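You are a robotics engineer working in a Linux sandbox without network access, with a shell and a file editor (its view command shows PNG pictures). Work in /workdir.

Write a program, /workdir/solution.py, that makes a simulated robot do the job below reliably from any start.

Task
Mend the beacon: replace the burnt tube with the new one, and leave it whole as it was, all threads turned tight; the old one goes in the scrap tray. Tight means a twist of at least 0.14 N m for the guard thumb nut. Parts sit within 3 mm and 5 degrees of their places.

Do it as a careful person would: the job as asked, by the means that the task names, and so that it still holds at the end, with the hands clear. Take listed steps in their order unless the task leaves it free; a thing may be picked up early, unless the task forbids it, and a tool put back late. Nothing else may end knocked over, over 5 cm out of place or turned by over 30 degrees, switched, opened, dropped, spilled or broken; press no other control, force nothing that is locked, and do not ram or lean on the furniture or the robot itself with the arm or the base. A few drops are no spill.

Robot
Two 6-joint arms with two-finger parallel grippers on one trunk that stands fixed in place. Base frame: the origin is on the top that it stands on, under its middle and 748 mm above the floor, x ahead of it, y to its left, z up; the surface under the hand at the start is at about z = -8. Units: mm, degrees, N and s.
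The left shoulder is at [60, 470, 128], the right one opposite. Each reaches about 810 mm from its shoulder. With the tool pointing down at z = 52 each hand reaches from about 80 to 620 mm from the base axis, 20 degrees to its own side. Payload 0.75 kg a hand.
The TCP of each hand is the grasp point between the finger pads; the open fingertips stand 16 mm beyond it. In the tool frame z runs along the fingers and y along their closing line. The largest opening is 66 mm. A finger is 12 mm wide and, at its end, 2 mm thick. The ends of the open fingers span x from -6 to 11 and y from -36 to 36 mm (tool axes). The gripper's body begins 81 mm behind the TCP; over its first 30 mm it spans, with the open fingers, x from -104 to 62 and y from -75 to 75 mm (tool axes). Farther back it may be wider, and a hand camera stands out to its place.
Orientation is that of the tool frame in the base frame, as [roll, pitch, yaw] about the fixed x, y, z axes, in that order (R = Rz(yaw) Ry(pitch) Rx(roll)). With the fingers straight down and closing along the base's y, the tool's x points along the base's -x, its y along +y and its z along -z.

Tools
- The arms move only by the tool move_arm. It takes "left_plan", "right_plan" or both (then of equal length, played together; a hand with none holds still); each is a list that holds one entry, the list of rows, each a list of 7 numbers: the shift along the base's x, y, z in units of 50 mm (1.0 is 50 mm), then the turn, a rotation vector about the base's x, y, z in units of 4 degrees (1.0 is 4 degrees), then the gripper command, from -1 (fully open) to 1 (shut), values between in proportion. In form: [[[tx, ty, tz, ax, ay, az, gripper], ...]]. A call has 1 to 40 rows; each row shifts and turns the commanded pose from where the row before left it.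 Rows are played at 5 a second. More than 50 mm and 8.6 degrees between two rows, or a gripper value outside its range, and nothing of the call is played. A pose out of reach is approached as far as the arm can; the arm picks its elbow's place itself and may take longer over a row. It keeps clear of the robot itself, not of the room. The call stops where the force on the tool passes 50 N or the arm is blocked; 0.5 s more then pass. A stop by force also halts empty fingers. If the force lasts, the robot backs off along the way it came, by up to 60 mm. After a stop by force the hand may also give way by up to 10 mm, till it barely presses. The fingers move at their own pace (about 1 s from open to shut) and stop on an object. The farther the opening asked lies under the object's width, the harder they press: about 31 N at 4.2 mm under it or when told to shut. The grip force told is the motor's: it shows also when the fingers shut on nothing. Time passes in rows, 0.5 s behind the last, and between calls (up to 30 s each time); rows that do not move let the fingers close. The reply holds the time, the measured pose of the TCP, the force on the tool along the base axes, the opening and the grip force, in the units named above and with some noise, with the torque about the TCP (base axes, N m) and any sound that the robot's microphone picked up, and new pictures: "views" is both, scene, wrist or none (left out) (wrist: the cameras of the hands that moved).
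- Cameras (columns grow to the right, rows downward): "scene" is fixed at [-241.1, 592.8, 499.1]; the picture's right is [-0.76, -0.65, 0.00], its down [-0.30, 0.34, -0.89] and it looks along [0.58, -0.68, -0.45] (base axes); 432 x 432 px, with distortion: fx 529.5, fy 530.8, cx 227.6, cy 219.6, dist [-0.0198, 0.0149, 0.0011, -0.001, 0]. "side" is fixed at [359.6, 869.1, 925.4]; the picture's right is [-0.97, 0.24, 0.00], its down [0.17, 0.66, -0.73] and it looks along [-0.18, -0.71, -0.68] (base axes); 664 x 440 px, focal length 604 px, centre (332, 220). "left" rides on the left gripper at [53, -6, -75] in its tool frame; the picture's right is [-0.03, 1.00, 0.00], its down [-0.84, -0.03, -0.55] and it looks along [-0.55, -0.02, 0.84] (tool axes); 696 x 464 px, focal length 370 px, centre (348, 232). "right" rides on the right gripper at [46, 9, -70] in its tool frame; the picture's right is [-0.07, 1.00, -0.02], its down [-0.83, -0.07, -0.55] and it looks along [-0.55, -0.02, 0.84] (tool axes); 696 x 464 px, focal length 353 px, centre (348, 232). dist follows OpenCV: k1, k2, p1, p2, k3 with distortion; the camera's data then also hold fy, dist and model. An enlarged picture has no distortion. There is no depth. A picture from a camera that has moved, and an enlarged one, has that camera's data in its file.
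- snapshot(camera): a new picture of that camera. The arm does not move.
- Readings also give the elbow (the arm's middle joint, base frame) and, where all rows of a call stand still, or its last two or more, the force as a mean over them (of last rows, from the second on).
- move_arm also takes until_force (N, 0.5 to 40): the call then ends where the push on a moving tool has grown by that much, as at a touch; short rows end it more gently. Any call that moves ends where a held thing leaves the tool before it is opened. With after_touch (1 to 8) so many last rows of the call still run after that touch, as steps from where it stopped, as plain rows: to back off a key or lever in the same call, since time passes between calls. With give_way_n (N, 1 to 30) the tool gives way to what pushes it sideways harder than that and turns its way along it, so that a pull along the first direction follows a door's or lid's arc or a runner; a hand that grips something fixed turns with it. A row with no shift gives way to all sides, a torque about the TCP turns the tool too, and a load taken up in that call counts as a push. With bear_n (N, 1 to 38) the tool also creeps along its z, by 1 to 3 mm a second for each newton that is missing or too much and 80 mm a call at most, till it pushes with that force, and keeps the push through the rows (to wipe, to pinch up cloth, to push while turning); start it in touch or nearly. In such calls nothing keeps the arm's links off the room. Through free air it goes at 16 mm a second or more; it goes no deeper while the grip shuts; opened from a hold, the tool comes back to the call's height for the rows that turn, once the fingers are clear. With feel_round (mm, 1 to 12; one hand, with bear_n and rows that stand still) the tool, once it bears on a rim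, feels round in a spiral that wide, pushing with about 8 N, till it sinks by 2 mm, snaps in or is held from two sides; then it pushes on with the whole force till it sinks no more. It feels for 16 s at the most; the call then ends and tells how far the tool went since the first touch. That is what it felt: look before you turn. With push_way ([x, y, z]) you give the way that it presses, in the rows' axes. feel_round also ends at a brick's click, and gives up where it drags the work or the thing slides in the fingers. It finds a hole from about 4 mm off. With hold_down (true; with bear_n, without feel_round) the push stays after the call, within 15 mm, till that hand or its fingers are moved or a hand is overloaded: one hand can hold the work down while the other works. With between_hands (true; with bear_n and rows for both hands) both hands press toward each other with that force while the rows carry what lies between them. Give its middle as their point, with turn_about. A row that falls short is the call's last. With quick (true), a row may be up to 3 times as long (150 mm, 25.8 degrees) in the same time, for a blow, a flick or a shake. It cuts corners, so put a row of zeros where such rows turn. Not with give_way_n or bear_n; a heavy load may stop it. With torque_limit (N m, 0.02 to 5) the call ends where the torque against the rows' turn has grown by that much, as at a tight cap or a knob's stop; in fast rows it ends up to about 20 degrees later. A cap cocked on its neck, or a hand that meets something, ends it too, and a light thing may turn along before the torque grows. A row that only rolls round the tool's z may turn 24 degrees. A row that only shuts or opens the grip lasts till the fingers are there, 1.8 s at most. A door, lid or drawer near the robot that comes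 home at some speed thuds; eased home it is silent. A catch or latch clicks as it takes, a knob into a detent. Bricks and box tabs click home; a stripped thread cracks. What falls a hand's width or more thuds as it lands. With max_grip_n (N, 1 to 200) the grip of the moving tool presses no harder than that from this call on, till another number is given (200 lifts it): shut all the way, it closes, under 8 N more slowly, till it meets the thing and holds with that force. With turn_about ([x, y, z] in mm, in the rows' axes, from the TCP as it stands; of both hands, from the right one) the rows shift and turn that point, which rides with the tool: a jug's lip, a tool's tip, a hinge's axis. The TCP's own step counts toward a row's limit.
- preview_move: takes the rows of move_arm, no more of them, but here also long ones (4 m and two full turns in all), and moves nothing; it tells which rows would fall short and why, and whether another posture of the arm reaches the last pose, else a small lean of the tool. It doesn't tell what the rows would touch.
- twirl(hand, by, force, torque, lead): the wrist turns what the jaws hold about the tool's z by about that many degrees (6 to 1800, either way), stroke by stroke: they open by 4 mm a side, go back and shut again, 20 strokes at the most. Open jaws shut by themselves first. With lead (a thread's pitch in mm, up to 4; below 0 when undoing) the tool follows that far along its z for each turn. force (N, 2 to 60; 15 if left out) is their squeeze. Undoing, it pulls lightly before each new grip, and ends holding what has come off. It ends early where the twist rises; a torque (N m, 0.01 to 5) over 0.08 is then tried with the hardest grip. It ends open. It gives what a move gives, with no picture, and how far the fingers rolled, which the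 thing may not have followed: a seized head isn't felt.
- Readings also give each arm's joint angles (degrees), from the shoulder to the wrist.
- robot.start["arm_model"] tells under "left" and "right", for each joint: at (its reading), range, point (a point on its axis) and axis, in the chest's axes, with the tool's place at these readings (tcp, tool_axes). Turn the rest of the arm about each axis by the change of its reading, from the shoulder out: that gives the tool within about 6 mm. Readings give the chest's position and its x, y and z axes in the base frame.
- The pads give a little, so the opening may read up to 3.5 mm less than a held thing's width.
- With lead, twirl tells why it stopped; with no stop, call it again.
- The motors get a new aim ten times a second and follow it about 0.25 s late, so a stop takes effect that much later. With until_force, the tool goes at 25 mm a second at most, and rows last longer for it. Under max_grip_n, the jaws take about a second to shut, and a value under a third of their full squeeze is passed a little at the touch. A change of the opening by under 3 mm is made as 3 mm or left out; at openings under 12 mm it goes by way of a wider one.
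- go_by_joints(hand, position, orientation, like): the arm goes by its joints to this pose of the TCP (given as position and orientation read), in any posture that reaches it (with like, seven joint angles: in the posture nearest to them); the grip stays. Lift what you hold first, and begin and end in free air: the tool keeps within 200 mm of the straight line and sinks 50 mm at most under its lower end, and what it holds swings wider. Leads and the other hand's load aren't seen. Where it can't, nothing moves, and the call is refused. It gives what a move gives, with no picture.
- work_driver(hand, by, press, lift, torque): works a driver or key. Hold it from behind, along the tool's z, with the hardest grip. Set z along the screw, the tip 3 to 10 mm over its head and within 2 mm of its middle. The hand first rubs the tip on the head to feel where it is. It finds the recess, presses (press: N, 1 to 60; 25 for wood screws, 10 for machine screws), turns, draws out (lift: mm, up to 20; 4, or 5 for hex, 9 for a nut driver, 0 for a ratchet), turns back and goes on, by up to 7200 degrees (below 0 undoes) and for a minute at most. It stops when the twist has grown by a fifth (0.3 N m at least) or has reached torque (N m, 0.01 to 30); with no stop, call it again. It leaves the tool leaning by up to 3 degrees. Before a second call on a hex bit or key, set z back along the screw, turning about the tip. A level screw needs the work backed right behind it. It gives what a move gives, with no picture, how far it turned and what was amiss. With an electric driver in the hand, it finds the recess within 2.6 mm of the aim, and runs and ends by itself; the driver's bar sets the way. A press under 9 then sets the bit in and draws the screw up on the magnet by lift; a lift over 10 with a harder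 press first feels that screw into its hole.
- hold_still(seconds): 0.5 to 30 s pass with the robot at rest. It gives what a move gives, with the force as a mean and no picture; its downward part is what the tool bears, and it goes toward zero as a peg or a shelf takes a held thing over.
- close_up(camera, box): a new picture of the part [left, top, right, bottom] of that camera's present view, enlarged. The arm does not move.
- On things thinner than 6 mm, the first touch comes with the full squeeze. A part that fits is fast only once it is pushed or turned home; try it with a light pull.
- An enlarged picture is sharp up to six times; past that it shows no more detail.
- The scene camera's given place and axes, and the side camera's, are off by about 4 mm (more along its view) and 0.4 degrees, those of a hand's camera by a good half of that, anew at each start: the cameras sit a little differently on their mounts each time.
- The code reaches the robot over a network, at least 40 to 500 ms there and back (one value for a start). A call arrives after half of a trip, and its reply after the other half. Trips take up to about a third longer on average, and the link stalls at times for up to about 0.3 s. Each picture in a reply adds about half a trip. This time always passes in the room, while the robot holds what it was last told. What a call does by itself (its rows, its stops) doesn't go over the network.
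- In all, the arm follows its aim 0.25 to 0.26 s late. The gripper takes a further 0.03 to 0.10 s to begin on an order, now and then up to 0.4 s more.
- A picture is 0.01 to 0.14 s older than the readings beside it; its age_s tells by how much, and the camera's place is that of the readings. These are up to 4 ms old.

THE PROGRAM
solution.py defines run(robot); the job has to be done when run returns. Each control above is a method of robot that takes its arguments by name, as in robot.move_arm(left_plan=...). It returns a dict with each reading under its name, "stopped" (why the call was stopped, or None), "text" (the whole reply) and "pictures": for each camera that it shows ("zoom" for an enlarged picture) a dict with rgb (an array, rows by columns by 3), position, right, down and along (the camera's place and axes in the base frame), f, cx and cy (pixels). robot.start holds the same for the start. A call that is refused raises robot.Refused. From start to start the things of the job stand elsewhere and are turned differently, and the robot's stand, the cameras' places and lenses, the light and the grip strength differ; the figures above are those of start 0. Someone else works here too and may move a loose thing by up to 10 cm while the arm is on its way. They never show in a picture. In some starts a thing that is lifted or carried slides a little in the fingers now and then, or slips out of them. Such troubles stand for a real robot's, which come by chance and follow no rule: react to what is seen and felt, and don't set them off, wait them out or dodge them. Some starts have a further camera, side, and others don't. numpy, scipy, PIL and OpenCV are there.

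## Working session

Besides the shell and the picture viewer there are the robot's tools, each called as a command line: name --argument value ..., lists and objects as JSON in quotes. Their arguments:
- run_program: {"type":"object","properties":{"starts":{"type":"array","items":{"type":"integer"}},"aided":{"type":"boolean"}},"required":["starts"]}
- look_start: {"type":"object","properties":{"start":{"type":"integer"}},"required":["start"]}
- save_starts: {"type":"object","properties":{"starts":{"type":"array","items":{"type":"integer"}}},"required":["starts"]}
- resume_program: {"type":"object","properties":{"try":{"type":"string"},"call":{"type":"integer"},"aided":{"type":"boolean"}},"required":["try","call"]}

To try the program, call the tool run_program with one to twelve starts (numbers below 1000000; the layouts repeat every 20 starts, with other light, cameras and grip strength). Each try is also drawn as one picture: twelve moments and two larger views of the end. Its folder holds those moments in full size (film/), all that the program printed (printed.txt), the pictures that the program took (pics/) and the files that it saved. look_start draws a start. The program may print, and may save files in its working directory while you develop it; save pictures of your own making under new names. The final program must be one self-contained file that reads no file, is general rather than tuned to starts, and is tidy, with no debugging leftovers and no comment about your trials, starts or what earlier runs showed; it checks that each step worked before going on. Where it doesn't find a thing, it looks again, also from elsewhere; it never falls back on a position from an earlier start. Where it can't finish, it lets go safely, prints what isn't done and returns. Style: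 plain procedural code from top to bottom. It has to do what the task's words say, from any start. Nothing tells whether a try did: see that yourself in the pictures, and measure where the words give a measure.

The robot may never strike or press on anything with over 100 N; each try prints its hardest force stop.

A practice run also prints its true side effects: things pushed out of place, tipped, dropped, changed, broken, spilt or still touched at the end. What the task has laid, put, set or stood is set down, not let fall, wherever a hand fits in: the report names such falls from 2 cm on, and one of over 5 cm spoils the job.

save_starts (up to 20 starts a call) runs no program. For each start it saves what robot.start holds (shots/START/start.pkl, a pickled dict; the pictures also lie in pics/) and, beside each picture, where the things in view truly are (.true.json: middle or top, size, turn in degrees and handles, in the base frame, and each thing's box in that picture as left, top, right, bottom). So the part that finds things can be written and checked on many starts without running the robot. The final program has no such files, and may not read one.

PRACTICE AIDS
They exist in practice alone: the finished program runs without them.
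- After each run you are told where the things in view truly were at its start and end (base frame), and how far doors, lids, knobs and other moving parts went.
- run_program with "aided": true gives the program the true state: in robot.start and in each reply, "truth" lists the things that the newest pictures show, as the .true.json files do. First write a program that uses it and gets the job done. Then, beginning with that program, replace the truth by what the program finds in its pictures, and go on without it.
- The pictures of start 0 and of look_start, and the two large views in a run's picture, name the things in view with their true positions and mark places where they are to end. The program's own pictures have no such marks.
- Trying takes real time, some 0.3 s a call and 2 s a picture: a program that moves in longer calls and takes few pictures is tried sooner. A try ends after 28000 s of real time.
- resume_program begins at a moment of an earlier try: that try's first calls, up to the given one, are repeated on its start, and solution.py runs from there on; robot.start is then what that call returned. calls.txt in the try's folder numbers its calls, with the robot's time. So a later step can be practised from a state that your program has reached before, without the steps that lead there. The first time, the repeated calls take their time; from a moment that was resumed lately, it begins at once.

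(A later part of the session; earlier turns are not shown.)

```bash
cd /workdir; cat src/p5*.py
```

```text
# ------------------------------------------------------------ holding parts

# For each part: the fingertips' height on it, its width there, the squeeze.
GRIPS = {"guard": (79.5, 22.7, 25), "dome": (46, 54.3, 15), "lens": (36, 46.3, 15),
         "ring": (4, 40.3, 15), "nut": (6, 20.7, 20), "tube": (5.5, 23.7, 20)}


def holds(hand, kind):
    return -4.5 < opening(hand) - GRIPS[kind][1] * S["size"] < 2.5


def gap_for(kind):
    return min(66, GRIPS[kind][1] * S["size"] + (9 if kind == "nut" else 14))


def carried(hand):
    """The thing in a hand, where it is now."""
    (p, R), t = pose(hand), S["held"][hand]
    return dict(t, p=p + R @ t["p"], R=R @ t["R"])


def note_hold(hand, t, hand_pose=None):
    p, R = hand_pose or pose(hand)
    S["held"][hand] = dict(t, p=R.T @ (t["p"] - p), R=R.T @ t["R"])


def begin_hold(hand, name, t, hand_pose=None):
    """The fingers have taken a round thing and brought its axis into the plane between them."""
    S["things"].pop(name, None)
    note_hold(hand, dict(t, name=name), hand_pose)
    t = S["held"][hand]
    axis, waist = t["R"][:, 2], UP * (GRIPS[t["kind"]][0] + 5)
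    gripped = to_world(t, waist) * [1, 0, 1]
    t["R"] = turn(np.degrees(np.cross(axis, unit(axis * [1, 0, 1])))) @ t["R"]
    t["p"] = t["p"] + gripped - to_world(t, waist)


def watch_hold(hand):
    """Break off if the fingers have lost their part, and note where that was."""
    if hand in S["held"] and opening(hand) < 0.6 * GRIPS[S["held"][hand]["kind"]][1]:
        t = carried(hand)
        del S["held"][hand]
        S["things"][t["name"]] = resting(t["kind"], t["p"])[0]
        raise Slipped


def measure_hold(hand, view):
    """See how the part lies in the fingers now."""
    t = carried(hand)
    sigma = [2, 2, 2, 3, 3, 3 * (t["kind"] == "guard")]
    seen = fit([view], t, sigma)
    if seen["match"] < 0.6:
        waist, R = to_world(t, UP * (GRIPS[t["kind"]][0] + 5)), pose(hand)[1]
        tips = [turn(R[:, 1] * angle) for angle in range(-12, 13, 4)]
        guesses = [dict(t, p=waist + tip @ (t["p"] - waist), R=tip @ t["R"]) for tip in tips]
        slid = search(view, guesses, [5, 5, 6], sigma, [view["fingers"]], 8)
        seen = slid if slid["match"] > seen["match"] + 0.08 else seen
    if seen["match"] > 0.35:
        note_hold(hand, t["kind"] == "tube" and by_stripe(view, seen) or seen)


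def pose_to_put(hand, goal):
    """The hand's pose that brings what it holds to a goal."""
    R = goal["R"] @ S["held"][hand]["R"].T
    return goal["p"] - R @ S["held"][hand]["p"], R


def pose_to_take(t):
    """The hand's pose on an upright part, with the camera on the part's -y side."""
    R = t["R"] @ down(-90)
    return to_world(t, UP * GRIPS[t["kind"]][0]) - R @ TIP, R


def travel(hand, p, R):
    """Go to a pose, no higher than it takes to clear all that is on the way."""
    heights = ndimage.maximum_filter(height_map(), 5) + table_height()
    points = np.vstack([hand_points(0, np.eye(3), opening(hand)), TIP])
    if hand in S["held"]:
        points = np.vstack([points, body(S["held"][hand])])
    start, start_R = pose(hand)
    level = min(start[2], p[2])
    for at, q in zip(np.linspace(start, p, 25), np.linspace(joints(hand), joints_for(hand, p, R), 25)):
        there = at + points @ chain(hand, q)[1].T
        needed = at[2] + (heights[tuple(cells(there).T)] - there[:, 2]).max() + 10
        level = max(level, min(needed, table_height() + 240))
    stages = [(np.r_[start[:2], level], start_R)] * int(level > start[2] + 3)
    stages += [(np.r_[p[:2], level], R)] * int(level > p[2] + 3) + [(p, R)]
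    for stage in stages:
        if move(hand, *stage):
            return


def go_home(hand):
    if norm(pose(hand)[0] - HOME[hand]) > 30:
        travel(hand, HOME[hand], down(180))


def take_turn(hand, width):
    """Clear the table's middle for one hand, and open it."""
    go_home("right" if hand == "left" else "left")
    if S["width"][hand] != width:
        grip(hand, width)


def close_on(hand, name, t, p, R):
    """Go down to a thing and grip it; tell whether the fingers have it."""
    above = (pose(hand)[0] - p) @ UP
    settle(hand, p + UP * above, R, 2, 3)
    lower(hand, p + UP * 8, R, 12)
    if lower(hand, p, R) < 5:
        grip(hand, 0, GRIPS[t["kind"]][2])
        if holds(hand, t["kind"]):
            begin_hold(hand, name, t)
            return True
    let_go(hand, t)
    return False


def let_go(hand, t):
    """Open the fingers round a thing and rise clear of it."""
    S["held"].pop(hand, None)
    ease(hand)
    grip(hand, gap_for(t["kind"]))
    p, R = pose(hand)
    move(hand, p + UP * 12, R, 6)
    move(hand, np.r_[p[:2], body(t)[:, 2].max() + 45], R)


def parking_place(hand):
    """A clear place for the part in a hand, near the beacon and out of the hands' way."""
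    heights, kind = height_map(), S["held"][hand]["kind"]
    top = body(thing(kind, np.zeros(3), np.eye(3)))[:, 2].max()
    room = distance_from((heights > 0) | (GRID[..., 0] < 20) | (S["ceiling"] < top + 15))
    spare = room - GRIPS[kind][1] / 2 - 30 * (kind == "guard")
    cost = norm(GRID - S["base"]["p"]) - 4 * np.minimum(spare, 35) + 1e4 * (spare < 12)
    cost += 0.5 * abs(norm((GRID - SHOULDER[hand])[..., :2]) - 370)
    best = (np.inf, None)
    for i in np.argsort(cost[::3, ::3], axis=None)[:250]:
        place, spent = GRID[::3, ::3].reshape(-1, 3)[i] + UP * table_height(), cost[::3, ::3].flat[i]
        for yaw in (0, 30, -30, 60, -60, 90, -90) if spent < best[0] else ():
            t = thing(kind, place, yawed(heading(carried(hand)["R"][:, 0]) + yaw))
            p, R = pose_to_put(hand, t)
            trouble = strain(hand, p, R) + strain(hand, p + UP * 70, R) + crowding(heights, p, R, gap_for(kind))
            trouble += max(0, 15 - room[tuple(cells(body(t)).T)].min())
            best = min(best, (spent + 50 * trouble + 0.3 * abs(yaw), t), key=lambda pair: pair[0])
    return best[1]


def set_down(hand, goal):
    """Stand what the hand holds on the table."""
    p, R = pose_to_put(hand, goal)
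    travel(hand, p + UP * 22, R)
    measure_hold(hand, look(hand))
    p, R = pose_to_put(hand, goal)
    lower(hand, p + UP * 6, R, 8)
    lower(hand, p - UP * 2, R, 2.5)
    t = carried(hand)
    S["things"][t["name"]] = dict(goal, p=np.r_[t["p"][:2], goal["p"][2]])
    let_go(hand, t)


# ------------------------------------------------------------ finding things

# How a part can rest on the table: its tilt and the height of its origin.
RESTS = {"tube": ((103, 20.1), (0, 11.3), (37, 12))}
LEAST_MATCH = 0.55


def set_fitted(parts):
    S["fitted"] = parts
    S["base"] = S["things"]["base"] = dict(S["base"], shape=assembly(parts))


def follow_base(view, others=(), span=15):
    """Bring the base's place up to date; tell whether the view shows it."""
    others = [*others, *map(carried, S["held"])]
    sigma = [3, 3, 0.7 if view["hand"] == S["main"] else 3, 0, 0, 3]
    guess = dict(S["base"], p=np.r_[S["base"]["p"][:2], S["level"]])
    t = fit([view], guess, sigma, others)
    if t["match"] < 0.7:
        turns = 6 * np.arange(-(span // 15), span // 15 + 1)
        elsewhere = search(view, spun(guess, turns), [span, span, 0], sigma, others)
        t = elsewhere if elsewhere["match"] > t["match"] + 0.1 else t
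    if t["match"] > 0.45:
        S["base"] = S["things"]["base"] = t
    return t["match"] > 0.45


def outlooks(hand, target, distance):
    """Poses that show a target, the easiest first."""
    heights, home = height_map(), heading(SHOULDER[hand] - target)
    found = []
    for yaw in (0, 60, -60, 120, -120):
        turns = [leaning(lean, home) @ down(home + yaw) for lean in (0, 15, -15, 30, 45)]
        poses = [(facing(target, R, distance + more), R) for more in (0, 50) for R in turns]
        costs = [strain(hand, p, R) + crowding(heights, p - UP * 10, R, 66) for p, R in poses]
        found.append((min(costs), poses[np.argmin(costs)]))
    found.sort(key=lambda pair: pair[0])
    return [outlook for cost, outlook in found if cost < found[0][0] + 3]


def find_base(hand):
    for outlook in outlooks(hand, S["base"]["p"], 340):
        travel(hand, *outlook)
        if follow_base(look(hand), span=120):
            return
    raise RuntimeError("the beacon's base was not found")


def approach_base(hand, p, R, top=0):
    """Hover clear above the beacon, over a pose on it, and see where the beacon is now."""
    before = S["base"]
    hanging = pose(hand)[0][2] - body(carried(hand))[:, 2].min() if hand in S["held"] else 16
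    level = max(body(before)[:, 2].max(), top) + hanging + 16
    for _ in range(3):
        travel(hand, *along_with(before, S["base"], np.r_[p[:2], level], R))
        view = look(hand)
        if follow_base(view):
            return view
        find_base(hand)
    raise RuntimeError("the beacon's base was not found")


def sight_on_beacon(hand, kind, x, grasp):
    """The part as it is seen in its seat or caught above it, or None."""
    t = seated(kind, x)
    view = approach_base(hand, *grasp(t), body(t)[:, 2].max())
    sigma = [1.5, 1.5, 1.5, 1, 1, 2 * (kind == "guard")]
    for height in [0, 3, 6] if kind == "nut" else [0]:
        seen = fit([view], raised(t, height), sigma)
        if seen["match"] > LEAST_MATCH + 0.05:
            return seen
    guesses = [raised(t, height) for height in np.arange(0, CATCHES[kind][0][0] + 3, 3)]
    seen = search(view, guesses, [6, 6, 0], [2, 2, 3, 3, 3, sigma[5]])
    return seen if seen["match"] > LEAST_MATCH - 0.05 else None


def resting(kind, place, over=0):
    """The ways in which a part may rest at a place on the table, or at a height over it."""
    guesses = []
    for angle, height in RESTS.get(kind, ((0, 0),)):
        t = thing(kind, np.r_[place[:2], table_height() + (over + height) * S["size"]], turn([0, angle, 0]))
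        guesses += spun(t, range(0, 360, 15) if angle else range(0, 180, 10) if kind == "guard" else [0])
    return guesses


def sigma_for(t):
    return [4, 4, 1.5, 3, 3, 8] if tilt(t["R"]) > 5 else [4, 4, 1.5, 0.3, 0.3, 8 * (t["kind"] == "guard")]


def table_round(view, place, radius):
    """The share of a circle that shows the bare table."""
    return sample(bare_table(view), project(view, place + hoop(radius, 0))).mean()


def sight_tube(views):
    """The new tube: a small white thing on the bare table. Or None."""
    found = []
    for view in views:
        table, light = bare_table(view), view["image"].mean(-1)
        white = plain(view) & (light > 0.9 * (light * table).sum() / (table.sum() + 1))
        for blob in blobs(ndimage.binary_opening(white, iterations=2), 60):
            place = at_height(view, blob.mean(0), table_height() + 18)
            pixel = norm(place - view["C"]) / view["f"]
            if len(blob) * pixel ** 2 < 3500 and table_round(view, place, 42) > 0.45 and pixel < 2:
                t = search(view, resting("tube", place), [14, 14, 0], [4, 4, 1.5, 0.3, 0.3, 8])
                found.append(dict(t, merit=t["match"] * shown(view, t)))
    return max(found, default=None,
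               key=lambda t: sum(u["merit"] ** 4 for u in found if norm(u["p"] - t["p"]) < 20) + t["merit"])


def sight_tray(views):
    """The scrap tray: the rectangle that covers the most red and the least bare table. Or None."""
    red, clear = np.zeros((2,) + GRID.shape[:2], np.float32)
    for view in views:
        pixels = project(view, GRID + UP * (table_height() + 22))
        red += in_view(view, pixels) * sample(redness(view), pixels)
        clear += in_view(view, pixels) * sample(bare_table(view), pixels)
    evidence = (red - clear) / np.maximum(red + clear, 1)
    offsets, best = GRID[:41, :41] - GRID[20, 20], (0.2, None)
    for yaw in range(0, 180, 10):
        inside = np.float32((abs(offsets @ yawed(yaw)) <= [72, 56, 1]).all(-1))
        score = cv2.filter2D(evidence, -1, cv2.blur(inside, (3, 3))) / inside.sum()
        place = GRID.reshape(-1, 3)[score.argmax()] + UP * table_height()
        best = max(best, (score.max(), dict(thing("tray", place, yawed(yaw)), size=1)), key=lambda pair: pair[0])
    return best[1]


def see(view, t):
    """The thing as the view shows it near its last place, or None."""
    others = [u for u in S["things"].values() if norm(u["p"] - t["p"]) > 40]
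    turns = (0, -15, 15) if sigma_for(t)[5] else (0,)
    seen = search(view, spun(t, turns), [15, 15, 0], sigma_for(t), others)
    return seen if seen["match"] > LEAST_MATCH else None


def scour(view, name, radius):
    """The likeliest sighting of a loose part within a radius of its last place, or None."""
    t, found = S["things"][name], []
    parts = [u for key, u in S["things"].items() if key not in (name, "base", "tray")]
    steps = 60 * np.arange(-round(radius / 60), round(radius / 60) + 1)
    for place in t["p"] + box(steps, steps, (0,)):
        on_base = (abs(to_local(S["base"], place)[:2]) < [110, 80]).all()
        if norm(place - t["p"]) < radius + 30 and norm(place - view["C"]) < 520 and in_view(view, project(view, place)):
            for over in (0, BASE_HEIGHT)[:1 + on_base]:
                guesses = resting(t["kind"], place, over)
                u = search(view, guesses, [32, 32, 0], sigma_for(guesses[0]), tries=3)
                free = ((abs(to_local(S["base"], u["p"])[:2]) < [80, 50]).all() if over
                        else table_round(view, u["p"], GRIPS[t["kind"]][1] / 2 + 22) > 0.3)
                if free and u["match"] > LEAST_MATCH and all(norm(u["p"] - v["p"]) > 17 for v in parts):
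                    found.append(u)
    return max(found, default=None, key=lambda u: u["match"] * shown(view, u) ** 0.5)


def look_closely(hand, name):
    t = S["things"][name]
    travel(hand, *outlooks(hand, body(t).mean(0), 200)[0])
    view = look(hand)
    return see(view, t) or scour(view, name, 0)


def find(hand, name):
    """Look for a loose part where it was, then round there, then all over the table."""
    last = S["things"][name]
    take_turn(hand, 66)
    seen = look_closely(hand, name)
    for outlook in outlooks(hand, last["p"], 330)[:3] + [None]:
        if seen:
            break
        travel(hand, *outlook or (HOME[hand], down(180)))
        views = [look(hand)] if outlook else survey()
        hints = filter(None, [scour(view, name, 150 if outlook else 600) for view in views])
        for hint in sorted(hints, key=lambda t: -t["match"])[:5]:
            S["things"][name] = hint
            seen = seen or look_closely(hand, name)
        S["things"][name] = last
    if not seen:
        raise RuntimeError(f"the {name} was not found")
    S["things"][name] = seen
    return seen


# ------------------------------------------------ taking off and putting on

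# The heights over its seat at which a part can catch on its way down, and at which it is past that.
CATCHES = {"guard": [(68, 50), (16.7, 0)], "dome": [(60, 45), (3.9, 0)], "lens": [(50, 40), (18, 0)],
           "ring": [(47, 38), (16, 0)], "nut": [(14.5, 6.6)], "tube": [(11.3, 7)]}


def take(hand, name, grasp):
    """Pick up a standing part, turning the hand about it if that gives more room; tell whether that worked."""
    t, heights = S["things"][name], height_map(but=[name])
    take_turn(hand, gap_for(t["kind"]))

    def effort(yaw):
        p, R = grasp(*spun(t, [yaw]))
        return strain(hand, p, R) + crowding(heights, p, R, gap_for(t["kind"])) + abs(yaw) / 30

    yaw = min(range(-180, 180, 15), key=effort)
    p, R = grasp(*spun(t, [yaw]))
    travel(hand, np.r_[p[:2], body(t)[:, 2].max() + 36], R)
    seen = see(look(hand), t)
    if not seen:
        return False
    turned, = spun(seen, [yaw])
    if not close_on(hand, name, seen if t["kind"] in ("tube", "guard") else turned, *grasp(turned)):
        return False
    rise(hand, 25, 10)
    return True


def lift_off(hand, name, t):
    """Grip a part on the beacon and lift it clear; tell whether that worked."""
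    p, R = pose_to_take(dict(t, R=S["base"]["R"]))
    if not close_on(hand, name, t, p, R):
        return False
    set_fitted([part for part in S["fitted"] if part[0] != name])
    lower(hand, p + UP * 20, R, 7, UP)
    lower(hand, p + UP * (CATCHES[name][0][0] + 12) * S["size"], R, 20, UP)
    return True


def take_off(hand, name, x=0, grasp=pose_to_take, loosen=lift_off):
    """Take a part off the beacon and park it; if it falls on the way, pick it up again."""
    kind = name.split()[-1]
    for _ in range(6):
        try:
            t = sight_on_beacon(hand, kind, x, grasp)
            if not t and name in S["things"]:
                set_fitted([part for part in S["fitted"] if part != (kind, x)])
                find(hand, name)
                taken = take(hand, name, grasp)
            else:
                taken = loosen(hand, name, t or seated(kind, x))
            if taken:
                set_down(hand, parking_place(hand))
                S["things"][name] = see(look(hand), S["things"][name]) or find(hand, name)
                return
        except Slipped:
            rise(hand, 30)
    raise RuntimeError(f"the {name} did not come off")


def line_up(hand, kind, height, x, aside):
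    """Bring a part down to just over a height above its seat; give the pose that seats it."""
    p, R = pose_to_put(hand, seated(kind, x))
    move(hand, p + UP * (height + (28 if kind == "nut" else 10)), R, 15)  # a nut would hide its stud
    view = look(hand)
    measure_hold(hand, view)
    follow_base(view)
    p, R = pose_to_put(hand, seated(kind, x))
    p = p + aside
    for attempt in range(8):  # joints at rest move in jerks, so a miss is mended by coming down anew
        move(hand, *by_wrist(hand, p + UP * (height + 10), R), 12)
        lower(hand, p + UP * (height + 2.5), R, 2.5)
        askew = turn_vector(R @ pose(hand)[1].T) * [0.3, 0.3, 1 if kind == "guard" else 0.1]
        if max(norm(miss(hand, p, R)[:2]), norm(askew)) < 0.55 + 0.05 * attempt + 0.8 * (height > 30):
            break
    return p, R


def sink(hand, p, R, height):
    """Lower a part to a height above its seat; give the height that it is then seen at."""
    lower(hand, p + UP * height, R, 2.5)
    measure_hold(hand, look(hand))
    t = carried(hand)
    return t["p"][2] - seated(t["kind"])["p"][2]


def seat(hand, kind, x):
    """Lower the part in the hand onto the beacon, past all that it could catch on."""
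    approach_base(hand, *pose_to_put(hand, seated(kind, x)))
    for catch, past in np.array(CATCHES[kind]) * S["size"]:
        for aside in [0, 0, *hoop(1, 0, count=4), *hoop(2, 0, count=6)]:
            if sink(hand, *line_up(hand, kind, catch, x, aside), past - 2) < past + 2.2:
                break
            ease(hand)
        else:
            return False
    return kind != "tube" or push_home(hand)


def put_on(hand, name, x=0, grasp=pose_to_take):
    """Fetch a part and set it in its seat, until it is seen to sit there."""
    kind = name.split()[-1]
    known = kind != "tube"
    for _ in range(7):
        if not known and kind == "tube":
            ready_tube()
        elif not known:
            find(hand, name)
        known = False
        try:
            if not take(hand, name, grasp):
                continue
            if not seat(hand, kind, x):
                set_down(hand, standing_place(hand) if kind == "tube" else parking_place(hand))
                continue
            S["things"][name] = carried(hand)
            let_go(hand, S["things"][name])
        except Slipped:
            rise(hand, 30)
        t = sight_on_beacon(hand, kind, x, grasp)
        if t:
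            S["things"][name], known = t, True
            off = t["p"] - seated(kind, x)["p"]
            if norm(off[:2]) < 3 and off[2] < 2.8 + THREAD * (kind == "nut") and tilt(t["R"]) < 5:
                del S["things"][name]
                set_fitted(S["fitted"] + [(kind, x)])
                return
    raise RuntimeError(f"the {name} could not be put in its seat")
```

```bash
cd /workdir; cat src/p6*.py src/p7*.py src/p8*.py
```

```text
# -------------------------------------------------------------- thumb nuts

STROKE = 40  # as far as the fingers can turn beside the guard
THREAD = 6.6  # how far a nut rises from tight to free
NUTS = {"first nut": STUDS[0], "second nut": STUDS[1]}


def risen(nut):
    return to_local(S["base"], nut["p"])[2] - SEAT["nut"]


def nut_pose(nut):
    """The hand's pose on a nut, leaning a little away from the guard."""
    outward = heading(nut["R"][:, 0] * S["stud"])
    R = leaning(4.5, outward) @ down(outward + S["camera side"])
    return to_world(nut, UP * (GRIPS["nut"][0] + 4)) - R @ [0.3, 0, 12], R


def choose_stance(x):
    """Choose the hand for the nut at x, and whether its camera is to be outside or over the guard."""
    heights, efforts = height_map(but=["base"]), {}
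    for side in (0, 180):
        S.update({"stud": x, "camera side": side})
        p, R = nut_pose(seated("nut", x))
        poses = [(p + UP * 50, R), (p, R @ yawed(30)), (p, R @ yawed(-30))]
        for hand in HANDS:
            efforts[hand, side] = 3 * (hand != S["main"]) + sum(
                strain(hand, *pair) + crowding(heights, *pair, 30) for pair in poses)
    hand, S["camera side"] = min(efforts, key=efforts.get)
    return hand


def sight_nut(hand, nut):
    """The nut on its stud as the hand sees it now, or None. The base's place follows it."""
    view, base = look(hand), S["base"]
    nut = search(view, [dict(nut, R=base["R"])], [8, 8, 0], [3, 3, 1.5, 0, 0, 0])
    if nut["match"] < 0.45:
        return None
    stud = np.array([S["stud"], 0, 0])
    block = dict(base, p=np.r_[nut["p"][:2], base["p"][2]], shape=([solid(BLOCK["points"] - stud)], []))
    cage = dict(base, shape=([lathe([(39, 0), (39, 75)])], []))
    block = search(view, spun(block, range(-9, 10, 3)), [0, 0, 0], [0.7, 0.7, 0.7, 0, 0, 3], [nut, cage])
    R = block["R"] if block["match"] > 0.4 else base["R"]
    S["base"] = S["things"]["base"] = dict(base, p=np.r_[nut["p"][:2], base["p"][2]] - R @ stud * S["size"], R=R)
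    return dict(nut, R=R)


def reach_nut(hand, nut):
    """Bring the open fingers down from over the guard to either side of a nut."""
    take_turn(hand, gap_for("nut"))
    p, R = nut_pose(nut)
    move(hand, p + UP * 60 + unit((p - S["base"]["p"]) * [1, 1, 0]) * 8, R)
    settle(hand, p + UP * 20, R, 2, 3)
    nut = sight_nut(hand, nut)
    return nut if nut and lower(hand, *nut_pose(nut), 7) < 3 else None


def turning_axis(R, nut):
    """A roll of the wrist disturbs the base least, but a nut that is nearly free must stay upright."""
    return -UP if risen(nut) > THREAD - 1.4 else R[:, 2]


def centre_on_nut(hand, nut, roll):
    """Open the fingers and centre them on the nut, rolled; give the nut as seen, or None."""
    take_turn(hand, gap_for("nut"))
    nut = sight_nut(hand, nut)
    if nut:
        p, R = nut_pose(nut)
        settle(hand, p, turn(turning_axis(R, nut) * roll) @ R, 1.2, 3)
        ease(hand)
    return nut


def strokes(hand, nut, way):
    """Turn the nut on (way 1) or off (way -1) in quick strokes; tell whether it grew stiff."""
    half = turning_axis(S["aim"][hand][1], nut) * way * STROKE / 2
    there = [row(hand, rotation=half, width=0)] * 2 + [row(hand, width=0)]
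    back = [row(hand, rotation=-half)] * 2 + [row(hand)]
    stopped = play(hand, (there + back) * 6, max_grip_n=200, quick=True, torque_limit=0.1)
    if stopped:
        grip(hand, gap_for("nut"))
    return bool(stopped)


def wrench(hand, way, torque):
    """One slow stroke, bearing down so that the base stays put; tell whether the torque was reached."""
    grip(hand, 0)
    press(hand, *pose(hand), -UP * 8)
    stopped = play(hand, [row(hand, rotation=S["aim"][hand][1][:, 2] * way * STROKE / 16)] * 16, torque_limit=torque)
    if not stopped:
        ease(hand)
    grip(hand, gap_for("nut"))
    return "torque" in (stopped or "")


def base_stayed(view, rise):
    """Tell that the base has not come up with the nut."""
    base, held, x = S["base"], [carried(view["hand"])], S["stud"]
    tipped = base["R"] @ turn([0, -np.sign(x) * np.degrees(rise / 140), 0])
    lifted = dict(base, p=base["p"] + UP * rise * 80 / 140, R=tipped)
    return search(view, spun(base, (-4, 0, 4)), [6, 6, 0], [3, 3, 0.3, 0, 0, 3], held)["match"] > max(
        0.35, search(view, [lifted], [6, 6, 0], [3, 3, 0.3, 0.3, 0.3, 3], held)["match"])


def lift_nut(hand, name, nut):
    """Try with a light pull whether the nut comes off."""
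    grip(hand, 0, GRIPS["nut"][2])
    begin_hold(hand, name, nut)
    p, R = pose(hand)
    if lower(hand, p + UP * 16, R, 4, UP) < 2 and base_stayed(look(hand), 16):
        return True
    lower(hand, p, R)
    ease(hand)
    del S["held"][hand]
    return False


def turn_off(hand, name, nut):
    """Unscrew a nut until it rises no more and lift it off; tell whether that worked."""
    nut, stiff, before = reach_nut(hand, nut), True, -9
    set_fitted([part for part in S["fitted"] if part != ("nut", S["stud"])])
    for _ in range(30):
        nut = nut and centre_on_nut(hand, nut, STROKE / 2)
        if not nut:
            break
        if risen(nut) > THREAD - 1.6 and (stiff or risen(nut) < before + 0.25):
            nut = centre_on_nut(hand, nut, 0)
            if nut and lift_nut(hand, name, nut):
                return True
            stiff, before = False, -9
        elif stiff:
            wrench(hand, -1, 0.6)
            stiff = False
        else:
            before, stiff = risen(nut), strokes(hand, nut, -1)
    let_go(hand, seated("nut", S["stud"]))
    return False


def turn_tight(hand, nut):
    """Run a nut down its thread and tighten it; tell whether it is down and tight."""
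    nut, limits, before = reach_nut(hand, nut), [], 99
    for _ in range(36):
        nut = nut and centre_on_nut(hand, nut, -STROKE / 2)
        if not nut:
            break
        if not limits:
            stiff = strokes(hand, nut, 1)
            limits = [0.22, 0.17] if stiff or risen(nut) > before - 0.1 else []
            before = risen(nut)
        elif wrench(hand, 1, limits.pop(0)) and not limits:
            if risen(nut) < 1.5:
                let_go(hand, nut)
                return True
            nut = centre_on_nut(hand, nut, STROKE / 2)  # stiff too early: it is cocked
            if nut:
                wrench(hand, -1, 0.6)
    let_go(hand, seated("nut", S["stud"]))
    return False


def unscrew(name):
    take_off(choose_stance(NUTS[name]), name, NUTS[name], nut_pose, turn_off)


def screw_on(name):
    x = NUTS[name]
    hand = choose_stance(x)
    for _ in range(3):
        if name in S["things"]:
            put_on(hand, name, x, nut_pose)
        nut = sight_on_beacon(hand, "nut", x, nut_pose)
        if not nut:
            set_fitted(S["fitted"][:-1])
            S["things"][name] = resting("nut", seated("nut", x)["p"])[0]
        elif turn_tight(hand, nut):
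            return
    raise RuntimeError(f"the {name} could not be turned tight")

# --------------------------------------------------------------- the tubes

def side_grip(t, skew, camera, sideways=0):
    """The hand's pose on a tube that is not upright. skew: between the fingers and its axis."""
    coil = heading(t["R"][:, 2])
    R = turn(t["R"][:, 2] * sideways) @ leaning(tilt(t["R"]) - skew, coil) @ down(coil + camera)
    along = 12 + 0.2 * max(0, skew - 77 + 8 * (camera == 0))
    return to_world(t, UP * along) - R @ (TIP - [0, 0, 3.5]), R


def side_grips(name, hands):
    """Ways to take a tube that is not upright, the best first: cost, hand, pose."""
    t, heights, ways = S["things"][name], height_map(but=[name]), []
    for skew in (45, 55, 70, 80, 90) if tilt(t["R"]) > 60 else (0, 17, 35):
        for camera in (180, 0):
            for sideways in (0, 20, -20):
                p, R = side_grip(t, skew, camera, sideways)
                for hand in hands:
                    cost = crowding(heights, p, R, gap_for("tube")) + strain(hand, p, R) + strain(hand, p + UP * 50, R)
                    cost += 1.5 * (skew > (55 if camera else 45)) + abs(tilt(t["R"]) - skew) / 100 + abs(sideways) / 40
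                    ways.append((cost + 0.3 * (camera == 0) + 0.3 * (hand != S["main"]), hand, p, R))
    return sorted(ways, key=lambda way: way[0])


def pick_up_tube(name, hands):
    """Lift a tube that is not upright; give the hand that has it, or None."""
    t = S["things"][name]
    _, hand, p, R = side_grips(name, hands)[0]
    take_turn(hand, gap_for("tube"))
    travel(hand, p + UP * 45, R)
    view = look(hand)
    seen = see(view, t) or fit([view], t, sigma_for(t))
    if seen["match"] < 0.35 or not close_on(hand, name, seen, p + seen["p"] - t["p"], R):
        return None
    rise(hand, 25, 10)
    measure_hold(hand, look(hand))
    return hand


def standing_place(hand):
    """Where and how the hand can stand the tube that it holds, or else lay it ready for that."""
    heights = height_map()
    room = distance_from((heights > 0) | (GRID[..., 0] < 20) | (S["ceiling"] < 80))
    cost = 0.3 * norm(GRID - S["base"]["p"]) - 4 * np.minimum(room, 70) + 1e4 * (room < 35)
    for arm in {hand, S["main"]}:
        cost += 0.5 * abs(norm((GRID - SHOULDER[arm])[..., :2]) - 370)
    back = -S["held"][hand]["R"][2]  # towards the wrist, in the tube's frame
    best = (np.inf, None)
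    for angle, height in RESTS["tube"][1::-1]:
        for i in np.argsort(cost[::4, ::4], axis=None)[:100] if angle or back[2] > 0.45 else ():
            place = GRID[::4, ::4].reshape(-1, 3)[i] + UP * (table_height() + height * S["size"])
            spent = cost[::4, ::4].flat[i] + 50 * strain(S["main"], place + UP * 90, down(180)) + angle
            for towards in range(0, 360, 20) if spent < best[0] else ():
                t = thing("tube", place, leaning(-angle, towards) @ yawed(towards - heading(back)))
                uses = [(hand, *pose_to_put(hand, t))] + [(S["main"], *side_grip(t, 55, 180))] * (angle > 0)
                trouble = sum(strain(arm, p, R) + strain(arm, p + UP * 60, R) for arm, p, R in uses)
                if spent + 50 * trouble < best[0]:
                    trouble += sum(crowding(heights, p, R, gap_for("tube")) for _, p, R in uses)
                    swing = abs(joints_for(*uses[0]) - joints(hand))[3:].sum()
                    best = min(best, (spent + 50 * trouble + 0.1 * swing, t), key=lambda pair: pair[0])
    return best[1]


def stand_tube():
    """Stand the new tube on its pins."""
    for _ in range(10):
        upright = tilt(S["things"]["new tube"]["R"]) < 10
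        t = find(S["main"] if upright else side_grips("new tube", HANDS)[0][1], "new tube")
        if tilt(t["R"]) < 10:
            return t
        try:
            hand = pick_up_tube("new tube", HANDS)
            if hand:
                set_down(hand, standing_place(hand))
        except Slipped:
            continue
    raise RuntimeError("the new tube could not be stood up")


def ready_tube():
    """Have the new tube stand, and look at it from all sides until its stripe shows."""
    hand = S["main"]
    for offset in (0, 20, -20):
        t = stand_tube()
        for yaw in heading(SHOULDER[hand] - t["p"]) + offset + np.array([0, 70, 140, -70, -140]):
            R = down(yaw)
            places = [t["p"] + UP * 115 + R[:, 0] * out for out in (75, 45, 15)]
            travel(hand, min(places, key=lambda p: strain(hand, p, R) + crowding(height_map(), p, R, 66)), R)
            view = look(hand)
            seen = see(view, t)
            if seen and by_stripe(view, seen):
                S["things"]["new tube"] = by_stripe(view, seen)
                return
    raise RuntimeError("the new tube's stripe was not found")


def pulling_pose(hand, towards):
    """The left hand astride the burnt tube or the right one on it, leaning towards a heading."""
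    if hand == "left":
        R = down(towards + 180, -50)
        return S["base"]["p"] + yawed(towards)[:, 0] * 16 + UP * 2 - R @ [-1.7, 0, 16], R
    R = down(towards + 180, -42)
    return to_world(S["base"], UP * 11.5) - R @ (TIP - [0, 0, 3.5]), R


def plan_pull():
    """The headings towards which the two hands lean, nearly opposite to one another."""
    heights, costs = height_map(but=["base"]), {}
    for hand in HANDS:
        for towards in range(-180, 180, 5):
            p, R = pulling_pose(hand, towards)
            q = joints_for(hand, p, R)
            off_axis = abs(wrap(2 * (towards - heading(S["base"]["R"][:, 0])))) / 2
            costs[hand, towards] = (strain(hand, p, R) + strain(hand, p + UP * 60, R) + crowding(heights, p, R, 50)
                                    + 6 * abs(np.sin(np.radians(q[3:5])).prod())
                                    + 0.7 * (hand == "left" and 18 < off_axis < 50))
    pairs = [(a, wrap(a + apart)) for a in range(-180, 180, 5) for apart in range(155, 206, 5)]
    best = min(pairs, key=lambda ab: costs["left", ab[0]] + costs["right", ab[1]] - abs(wrap(ab[0] - ab[1])) / 15)
    return dict(zip(HANDS, best))


def keep_clear(p, R, width):
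    """Keep tall things from being parked where a hand will be."""
    points = hand_points(p, R, width)
    ceiling = np.full(GRID.shape[:2], 999.0)
    np.minimum.at(ceiling, tuple(cells(points).T), points[:, 2] - table_height())
    S["ceiling"] = np.minimum(S["ceiling"], ndimage.minimum_filter(ceiling, 9))


def bear_on_base(towards):
    """Hold the base down with the left hand."""
    take_turn("left", 52 * S["size"])
    approach_base("left", *pulling_pose("left", towards))
    p, R = pulling_pose("left", towards)
    settle("left", p + UP * 25, R, 2, 3)
    follow_base(look("left"))
    p, R = pulling_pose("left", towards)
    lower("left", p - UP * 2, R)
    touch = pose("left")
    press("left", *touch, -UP * 10)
    return touch


def grip_burnt_tube(towards):
    grip("right", gap_for("tube"))
    for distance in (45, 18):
        p, R = pulling_pose("right", towards)
        settle("right", p - R[:, 2] * distance, R, 2, 3)
        follow_base(look("right"), [fingers(*pose("left"), opening("left"))])
    p, R = pulling_pose("right", towards)
    lower("right", p, R, 5, R[:, 2])
    grip("right", 0)
    return pose("right")


def pull_tube():
    """The left hand holds the base down while the right one pulls the burnt tube ever harder."""
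    towards = plan_pull()
    touch = bear_on_base(towards["left"])
    p, R = pulling_pose("right", towards["right"])
    back = yawed(towards["right"])[:, 0]
    travel("right", p - R[:, 2] * 130, R)
    for _ in range(3):
        hold = grip_burnt_tube(towards["right"])
        S["heard"] = ""
        for force in range(3, 40, 3):
            press("left", *touch, -UP * np.clip(0.7 * force, 10, 17))
            press("right", *hold, (UP + 0.2 * back) * force)
            free = miss("right", *hold)[2] - miss("left", *touch)[2] > 16
            if free:
                break
        ease("right")
        out = free and (holds("right", "tube") or "pop" in S["heard"])
        if out:
            set_fitted([])
            break
    else:
        grip("right", gap_for("tube"))
    move("right", pose("right")[0] + UP * 30 + back * 90, R)
    ease("left")
    rise("left", 70)
    go_home("left")
    if not out:
        raise RuntimeError("the burnt tube could not be pulled")
    begin_hold("right", "burnt tube", seated("tube"), hold)


def scrap_tube():
    """Pull the burnt tube and lay it in the tray, until the tray's floor shows it."""
    pull_tube()
    for _ in range(5):
        try:
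            if "right" not in S["held"]:
                find("right", "burnt tube")
                if not pick_up_tube("burnt tube", ["right"]):
                    continue
            measure_hold("right", find_tray("right"))
            set_down("right", place_in_tray("right"))
        except Slipped:
            rise("right", 30)
        take_turn("right", 66)
        view, tray = find_tray("right"), S["things"]["tray"]
        floor = project(view, to_world(tray, box(range(-50, 51, 4), range(-34, 35, 4), (16,))))
        if sample(redness(view), floor).mean() < 0.94:
            S["things"].pop("burnt tube", None)
            return
    raise RuntimeError("the burnt tube is not in the tray")


def find_tray(hand):
    for outlook in outlooks(hand, S["things"]["tray"]["p"], 330):
        travel(hand, *outlook)
        view = look(hand)
        tray = sight_tray([view])
        if tray:
            S["things"]["tray"] = tray
            return view
    raise RuntimeError("the scrap tray was not found")


def place_in_tray(hand):
    """How the hand can rest the tube that it holds on the tray's floor."""
    heights, back = height_map(but=["tray"]), -S["held"][hand]["R"][2]
    angle, height = min(RESTS["tube"], key=lambda rest: abs(rest[0] - np.degrees(np.arccos(back[2]))))
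    places = []
    for towards in range(0, 360, 15):
        place = S["things"]["tray"]["p"] + yawed(towards) @ [15, 0, height * S["size"] + 4]
        places.append(thing("tube", place, leaning(-angle, towards) @ yawed(towards - heading(back))))

    def effort(t):
        p, R = pose_to_put(hand, t)
        swing = abs(joints_for(hand, p, R) - joints(hand))[3:].sum()
        return strain(hand, p, R) + strain(hand, p + UP * 60, R) + crowding(heights, p, R, 40) + swing / 200

    return min(places, key=effort)


def by_stripe(view, t):
    """The tube, turned so that its -y is at its red stripe; None if the view does not show that."""
    outward = hoop(1, 0, count=120)
    points = to_world(t, 11.84 * outward + UP * np.array([8, 11, 14])[:, None, None])
    pixels = project(view, points)
    visible = outward @ unit(to_local(t, view["C"]) * [1, 1, 0]) > 0.45
    visible &= in_view(view, pixels[1]) & ~hidden(view["fingers"], points[1], view["C"], 0.7)
    if visible.sum() < 12:
        return None
    red = sample(hues(view), pixels)[:, visible, 0].mean(0)
    red = np.maximum(red - np.median(red) - 0.25, 0)
    if red.sum() < 0.6:
        return None
    return dict(t, R=t["R"] @ yawed(heading(red @ outward[visible]) + 90))


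def push_home(hand):
    """Push the tube into its socket until it snaps in or goes no deeper."""
    grip(hand, 0)
    S["heard"] = ""
    for force in range(9, 28, 3):
        snapped = "snap" in S["heard"]
        p, R = pose_to_put(hand, seated("tube"))
        if press(hand, p + UP * miss(hand, p, R)[2], R, -UP * force) or snapped:
            break
    ease(hand)
    check_hold(hand, look(hand))
    return "snap" in S["heard"] or carried(hand)["p"][2] < S["base"]["p"][2] + 1


# ----------------------------------------------------------------- the job

def look_round():
    views = take_bearings()
    tube, tray = sight_tube(views), sight_tray(views)
    if not (tube and tray):
        views += survey(60)
        tube, tray = sight_tube(views), sight_tray(views)
    if not (tube and tray):
        raise RuntimeError("the new tube or the scrap tray was not found")
    S["things"].update({"new tube": tube, "tray": tray})
    carve(views)
    for hand, towards in plan_pull().items():
        keep_clear(*pulling_pose(hand, towards), 50)


def withdraw():
    """Set down whatever is still held and take both hands away."""
    for hand in list(S["held"]):
        try:
            set_down(hand, standing_place(hand) if S["held"][hand]["kind"] == "tube" else parking_place(hand))
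        except Slipped:
            continue
    for hand in HANDS:
        if "fixed" in S:
            go_home(hand)


def run(robot):
    S.clear()
    S.update({"robot": robot, "now": robot.start, "size": 1.0, "things": {}, "held": {}, "heard": "",
              "table hue": {}, "ceiling": np.full(GRID.shape[:2], 999.0),
              "errors": {hand: np.zeros(15) for hand in HANDS},
              "play": dict.fromkeys(HANDS, PLAY), "width": dict.fromkeys(HANDS, 66),
              "fitted": [(kind, 0) for kind in ("tube", *COVERS)] + [("nut", x) for x in STUDS]})
    S["aim"] = {hand: (read_pose(hand)[0] + UP * 6, down(180)) for hand in HANDS}
    work(job())


COVERS = ("ring", "lens", "dome", "guard")


def job():
    steps = [("find the parts", look_round), ("stand the new tube ready", stand_tube)]
    steps += [(f"take off the {name}", unscrew, name) for name in NUTS]
    steps += [(f"take off the {name}", lambda name: take_off(S["main"], name), name) for name in COVERS[::-1]]
    steps += [("put the burnt tube in the tray", scrap_tube)]
    steps += [(f"put on the {name}", lambda name: put_on(S["main"], name), name) for name in ("new tube", *COVERS)]
    steps += [(f"turn the {name} tight", screw_on, name) for name in NUTS]
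    return steps


def work(steps):
    for i, (_, step, *arguments) in enumerate(steps):
        try:
            step(*arguments)
        except (RuntimeError, S["robot"].Refused) as trouble:
            print(f"Stopped: {trouble}. Not done: " + "; ".join(left[0] for left in steps[i:]))
            break
    withdraw()
```

```bash
cd /workdir; cat dev/build.py dev/wrap.py dev/trace.txt dev/ed.py dev/lg.py dev/ov.py dev/lib.py
```

```text
"""build.py [final] | [exp.py] [TRY CALL]"""
import sys,glob,pickle,base64,zlib
a=sys.argv[1:]
src=''.join(open(f).read() for f in sorted(glob.glob('/workdir/src/p*.py')))
if a[:1]!=['final']:
    exp=open(a.pop(0)).read() if a and a[0].endswith('.py') else ''
    st,at='',0
    if a:
        at=int(a[1]); st=pickle.load(open(f'/workdir/runs/{a[0]}/log.pkl','rb'))['states'][int(a[2]) if a[2:] else at]; st=base64.b64encode(zlib.compress(st if isinstance(st,bytes) else pickle.dumps(st))).decode()
    src+=f'\nRESUME_AT={at}\nRESUME_STATE="{st}"\nTRACE={open("/workdir/dev/trace.txt").read()!r}\n'+exp+open('/workdir/dev/wrap.py').read()
open('/workdir/solution.py','w').write(src.rstrip()+'\n'); compile(src,'solution.py','exec'); print(len(src.split('\n')),'lines')

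# ======== development wrapper (not part of the final program)
import pickle as _pk, copy as _cp, traceback as _tb, time as _tm
np.set_printoptions(precision=2, suppress=True, linewidth=200)
_LOG=[]; _VIEWS=[]; _FITS=[]; _STATES={}; _N=[RESUME_AT]; _TRUTH={}
_call0,_look0,_fit0,_search0=call,look,fit,search
def _small(S): return {k:v for k,v in S.items() if k not in('robot','now','views','finger views')}
def _snap(x): return {k:_snap(v) for k,v in x.items()} if isinstance(x,dict) else x
def call(control,**k):
    _STATES.setdefault(_N[0],_snap(_small(S)))
    r=_call0(control,**k); _N[0]+=1
    _LOG.append((_N[0],control,k,{a:b for a,b in S['now'].items() if a not in('pictures','arm_model')}))
    if r.get('heard') or r['stopped']: say('  !',r.get('heard',''),(r['stopped'] or '')[:70],[S['now'][h+'_ft_torque'][2] for h in HANDS])
    for t in r.get('truth',[]): _TRUTH[t['name']]=t
    _LOG[-1][3]['lead']=_cp.deepcopy(S.get('play')); _LOG[-1][3]['goal']=_GOAL.pop() if _GOAL else None
    return r
_GOAL=[]; _move0=move
def move(hand,p,R,step=30):
    _GOAL[:]=[(np.array(p,float),R)]; return _move0(hand,p,R,step)
def look(hand):
    v=_look0(hand); v['id']=len(_VIEWS); v['n']=_N[0]
    _VIEWS.append({**{k:x for k,x in v.items() if k!='image'},'png':cv2.imencode('.png',S['now']['pictures'][hand]['rgb'])[1],'width':opening(hand),'truth':S['now'].get('truth')})
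    return v
_depth=[0]
def _note(views,t,others):
    if not _depth[0]:
        who=[f.name for f in _tb.extract_stack()[:-2]][-3:]
        for v in views: _FITS.append(dict(view=v.get('id'),n=v.get('n'),kind=t.get('kind'),p=t['p'],R=t['R'],size=t['size'],match=t['match'],who=who,C=v['C'],VR=v['R'],px=project(v,edges(v,t,[*others,v['fingers']])[:,:3]).astype(np.float32)))
def fit(views,t,sigma,others=(),**k):
    r=_fit0(views,t,sigma,others,**k); _note(views,r,others); return r
def search(view,g,span,sigma,others=(),tries=4):
    _depth[0]+=1
    try: r=_search0(view,g,span,sigma,others,tries)
    finally: _depth[0]-=1
    _note([view],r,others); return r
_OUT=open('say.txt','w')
def say(*a): print('[%d %.0fs]'%(_N[0],S['now']['t']),*a,file=_OUT,flush=True)
def show(h,tag=''):
    r=S['now']; say(tag,pose(h)[0],'F',r[h+'_ft_force'],r[h+'_ft_torque'],'w',r[h+'_width'],r[h+'_grasp_force'],r['stopped'] or '')
def tr(*names):
    r=call('snapshot',camera='scene')
    for t in r.get('truth',[]):
        if not names or any(n in t['name'] for n in names): print('      T',t['name'],t.get('centre'),t['yaw'],t.get('tilt'),t.get('foot_top_z'))
def szoom(p,half=40,cam='scene'):
    c=call('snapshot',camera=cam)['pictures'][cam]; d=np.array(p)-c['position']; u=np.array([d@c['right'],d@c['down']])/(d@c['along'])*c['f']+[c['cx'],c['cy']]
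    call('close_up',camera=cam,box=[int(x) for x in(u[0]-half,u[1]-half,u[0]+half,u[1]+half)])
def mark(tag=''):
    _STATES[_N[0]]=_snap(_small(S)); say('MARK',tag)
def _brief(x):
    if isinstance(x,dict) and 'p' in x: return '<%s %s yaw %.1f tilt %.1f m %.2f>'%(x.get('kind'),x['p'].round(1),heading(x['R'][:,0]),tilt(x['R']),x.get('match',-1))
    if isinstance(x,dict): return '{..}'
    if isinstance(x,np.ndarray): return str(x.round(2)) if x.ndim==1 and x.size<16 else 'A'
    if isinstance(x,(list,tuple)): return '('+' '.join(_brief(y) for y in x[:3])+')'
    if isinstance(x,float): return '%.2f'%x
    return str(x)
def _trace(name,marks):
    f=globals()[name]
    def g(*a,**k):
        if marks: mark(name+_brief(a))
        r=f(*a,**k); say(' '*2+name+_brief(a),'->',_brief(r)); return r
    globals()[name]=g
for _n in TRACE.split():
    if _n.strip('*') in globals(): _trace(_n.strip('*'),_n.endswith('*'))
_run0=globals().get('run')
def run(robot):
    t0=_tm.time()
    try:
        if RESUME_STATE:
            import base64,zlib
            S.update(_pk.loads(zlib.decompress(base64.b64decode(RESUME_STATE)))); S['robot']=robot; S['now']=robot.start; S['things']['base']=S['base']
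        (globals().get('experiment') or _run0)(robot)
    except Exception: print(_tb.format_exc())
    mark('end'); print('real',_tm.time()-t0,'cpu',_tm.process_time())
    _pk.dump(dict(log=_LOG,views=_VIEWS,fits=_FITS,states=_STATES),open('log.pkl','wb'))
look_round* stand_tube* take_off* pull_tube* scrap_tube* put_on* screw_on* turn_tight* turn_off sight_on_beacon sink find lift_nut wrench push_home find_base choose_stance plan_pull
"""helpers to edit src by function name"""
import re,glob
def _find(name):
    for f in sorted(glob.glob('/workdir/src/p*.py')):
        s=open(f).read(); m=re.search(r'^def %s\(.*?(?=^\S|\Z)'%name,s.replace('\ndef %s('%name,'\ndef %s('%name),flags=re.S|re.M)
        if m: return f,s,m
    raise KeyError(name)
def put(text,after=None):
    """replace each def in text (or insert it after the previous one / `after`)"""
    for block in re.split(r'\n\n\n(?=def )',text.strip('\n')):
        name=re.match(r'def (\w+)',block)[1]
        try:
            f,s,m=_find(name); tail=m[0][len(m[0].rstrip('\n')):]; s=s[:m.start()]+block+tail+s[m.end():]
        except KeyError:
            f,s,m=_find(after); e=m.start()+len(m[0].rstrip('\n')); s=s[:e]+'\n\n\n'+block+s[e:]
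        open(f,'w').write(s); after=name
def drop(*names):
    for name in names:
        f,s,m=_find(name); s=s[:m.start()]+s[m.end():]; open(f,'w').write(s.rstrip('\n')+'\n')
def sub(a,b):
    hits=[f for f in glob.glob('/workdir/src/p*.py') if a in open(f).read()]
    assert len(hits)==1 and open(hits[0]).read().count(a)==1,(a,hits)
    s=open(hits[0]).read(); open(hits[0],'w').write(s.replace(a,b))
"""lg.py RUN from to : per-call poses"""
exec(open('/workdir/dev/lib.py').read())
a=sys.argv[1:]; D=load(a[0]); lo,hi=int(a[1]),int(a[2])
for n,c,k,r in D['log']:
    if lo<=n<=hi and c!='snapshot':
      S['now']=r
      for h in HANDS:
        if h+'_plan' in k or k.get('hand')==h:
            rows=np.array(k[h+'_plan'][0]) if h+'_plan' in k else np.zeros((1,7)); p,R=pose(h)
            print(n,h[0],'r%d'%len(rows),'d',(rows[:,:3].sum(0)*50).round(1),'tip',(p+R@TIP).round(1),'miss',(p+R@TIP-r['goal'][0]-r['goal'][1]@TIP).round(1) if r.get('goal') else '-','q',joints(h).round(0),'F',r[h+'_ft_force'],'T',r[h+'_ft_torque'][2],'w',r[h+'_width'],r[h+'_grasp_force'],r['stopped'] or '', r['lead'][h].round(1).ravel() if len(a)>3 else '')
"""ov.py RUN [from to] [filter]  : tile views with their fits -> dev/t.png (env K scale, N columns, CROP)"""
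import os
exec(open('/workdir/dev/lib.py').read())
a=sys.argv[1:]
D=load(a[0]+'*' if len(a[0])<4 else a[0])
lo,hi=(int(a[1]),int(a[2])) if len(a)>2 else (0,10**6)
flt=a[3] if len(a)>3 else ''
K=float(os.environ.get('K',.7)); ims=[]
for v in D['views']:
    if not lo<=v['n']<=hi: continue
    fs=[f for f in D['fits'] if f['view']==v['id']]
    if flt and not any(flt in ' '.join(f['who']) for f in fs): continue
    im=draw(v,[] if os.environ.get('RAW') else [f['px'] for f in fs[-3:]],K)
    if os.environ.get('CROP'):
        c=[int(float(x)*K) for x in os.environ['CROP'].split(',')]; im=im[c[1]:c[3],c[0]:c[2]].copy()
    ims.append(label(im,'%d %s '%(v['n'],v['hand'][0])+' '.join('%s:%.2f'%(f['kind'],f['match']) for f in fs[-3:])))
ims=ims[::int(os.environ.get('STEP',1))]
print(len(ims)); tile(ims,min(len(ims),int(os.environ.get('N',3))))
import glob,pickle,sys,time,json
exec(''.join(open(f).read() for f in sorted(glob.glob('/workdir/src/p*.py'))))
np.set_printoptions(precision=2,suppress=True,linewidth=200)
class V(dict):
    def __missing__(s,k):
        if k=='rgb': return cv2.imdecode(s['png'],1)
        if k=='image': s[k]=cv2.GaussianBlur(s['rgb'].astype(np.float32),(0,0),.8); return s[k]
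        raise KeyError(k)
def load(run,at=None):
    D=pickle.load(open(glob.glob(f'/workdir/runs/{run}/log.pkl')[0],'rb'))
    st=D['states'][max(k for k in D['states'] if at is None or k<=at)]; S.clear(); S.update(pickle.loads(st) if isinstance(st,bytes) else st)
    D['views']=[aim_camera(V(v),S['errors'][v['hand']]) for v in D['views']]
    S['now']=[l for l in D['log'] if at is None or l[0]<=max(at,D['log'][0][0])][-1][3]
    return D
def draw(v,Es,k=2,cols=((0,255,0),(255,0,255),(0,255,255))*9):
    im=cv2.resize(v['rgb'],None,fx=k,fy=k,interpolation=cv2.INTER_CUBIC if k>1 else cv2.INTER_AREA)
    for E,col in zip(Es,cols):
        for u in (E if E.shape[1]==2 else project(v,E[:,:3])):
            if abs(u).max()<5000: cv2.circle(im,tuple(np.round(((u+.5)*k-.5)*16).astype(int)),12 if k>1 else 6,col,-1,cv2.LINE_AA,4)
    return im[:,:,::-1].copy()
def label(im,s): cv2.putText(im,s,(3,14),0,.45,(0,0,0),3); cv2.putText(im,s,(3,14),0,.45,(0,255,255),1); return im
def tile(ims,n,f='/workdir/dev/t.png'):
    ims=list(ims)+[0*ims[0]]*(-len(ims)%n); cv2.imwrite(f,np.vstack([np.hstack(ims[i:i+n]) for i in range(0,len(ims),n)]))
```

View /workdir/start0/pics/000_scene.png

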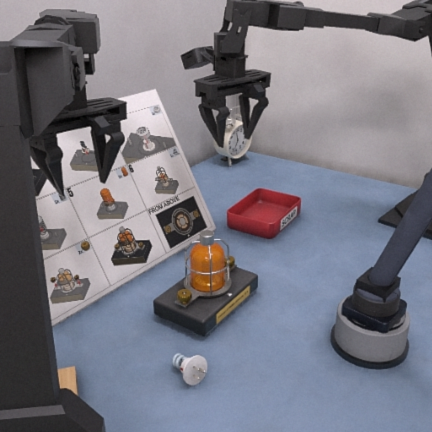

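```bash
cd /workdir; cat > dev/undef.py <<'EOF'
import ast,glob,builtins,symtable
src=''.join(open(f).read() for f in sorted(glob.glob('/workdir/src/p*.py')))
top=symtable.symtable(src,'s','exec'); defined={s.get_name() for s in top.get_symbols() if s.is_assigned() or s.is_imported() or s.is_namespace()}
used=set()
def walk(t):
    for s in t.get_symbols():
        if s.is_global() and s.is_referenced():
            used.add(s.get_name())
            if s.get_name() not in defined and not hasattr(builtins,s.get_name()): print('undefined',s.get_name(),'in',t.get_name())
        if t.get_type()=='function' and s.is_local() and not s.is_referenced() and s.get_name() not in('_','.0') and not any(s.get_name() in [x.get_name() for x in c.get_symbols()] for c in allkids(t)): print('unused local',s.get_name(),'in',t.get_name())
    for c in t.get_children(): walk(c)
def allkids(t):
    for c in t.get_children():
        yield c; yield from allkids(c)
walk(top); print('unused',sorted(defined-used))
print('long lines',sum(len(l)>120 for l in src.split('\n')))
EOF
python dev/undef.py; ls runs | tail -30; df -h /workdir | tail -1
```

```text
unused local x in lathe
unused local ys in box
unused local zs in box
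unused local profile in slab
unused local width in finger_sections
unused local tip in fingers
unused local middle in fingers
unused local root in fingers
unused local least in blobs
unused local labels in blobs
unused local t in spun
unused local best in sight_beacon
unused local heights in close_sightings
unused local home in close_sightings
unused local waist in measure_hold
unused local R in measure_hold
unused local distance in outlooks
unused local heights in outlooks
unused local home in outlooks
unused local yaw in outlooks
unused local turns in outlooks
undefined check_hold in push_home
unused ['run']
long lines 4
012_start16
013_start16
014_start16
015_start16
016_start1
016_start10
016_start14
016_start16
016_start2
016_start3
017_start1
017_start14
017_start17
017_start2
018_start14
018_start2
019_start14
019_start2
020_start14
020_start17
020_start2
021_start2
022_start14
023_start14
024_start14
025_start14
026_start14
027_start14
028_start14
029_start14
/dev/vda        252G  3.1G   79G   4% /
```

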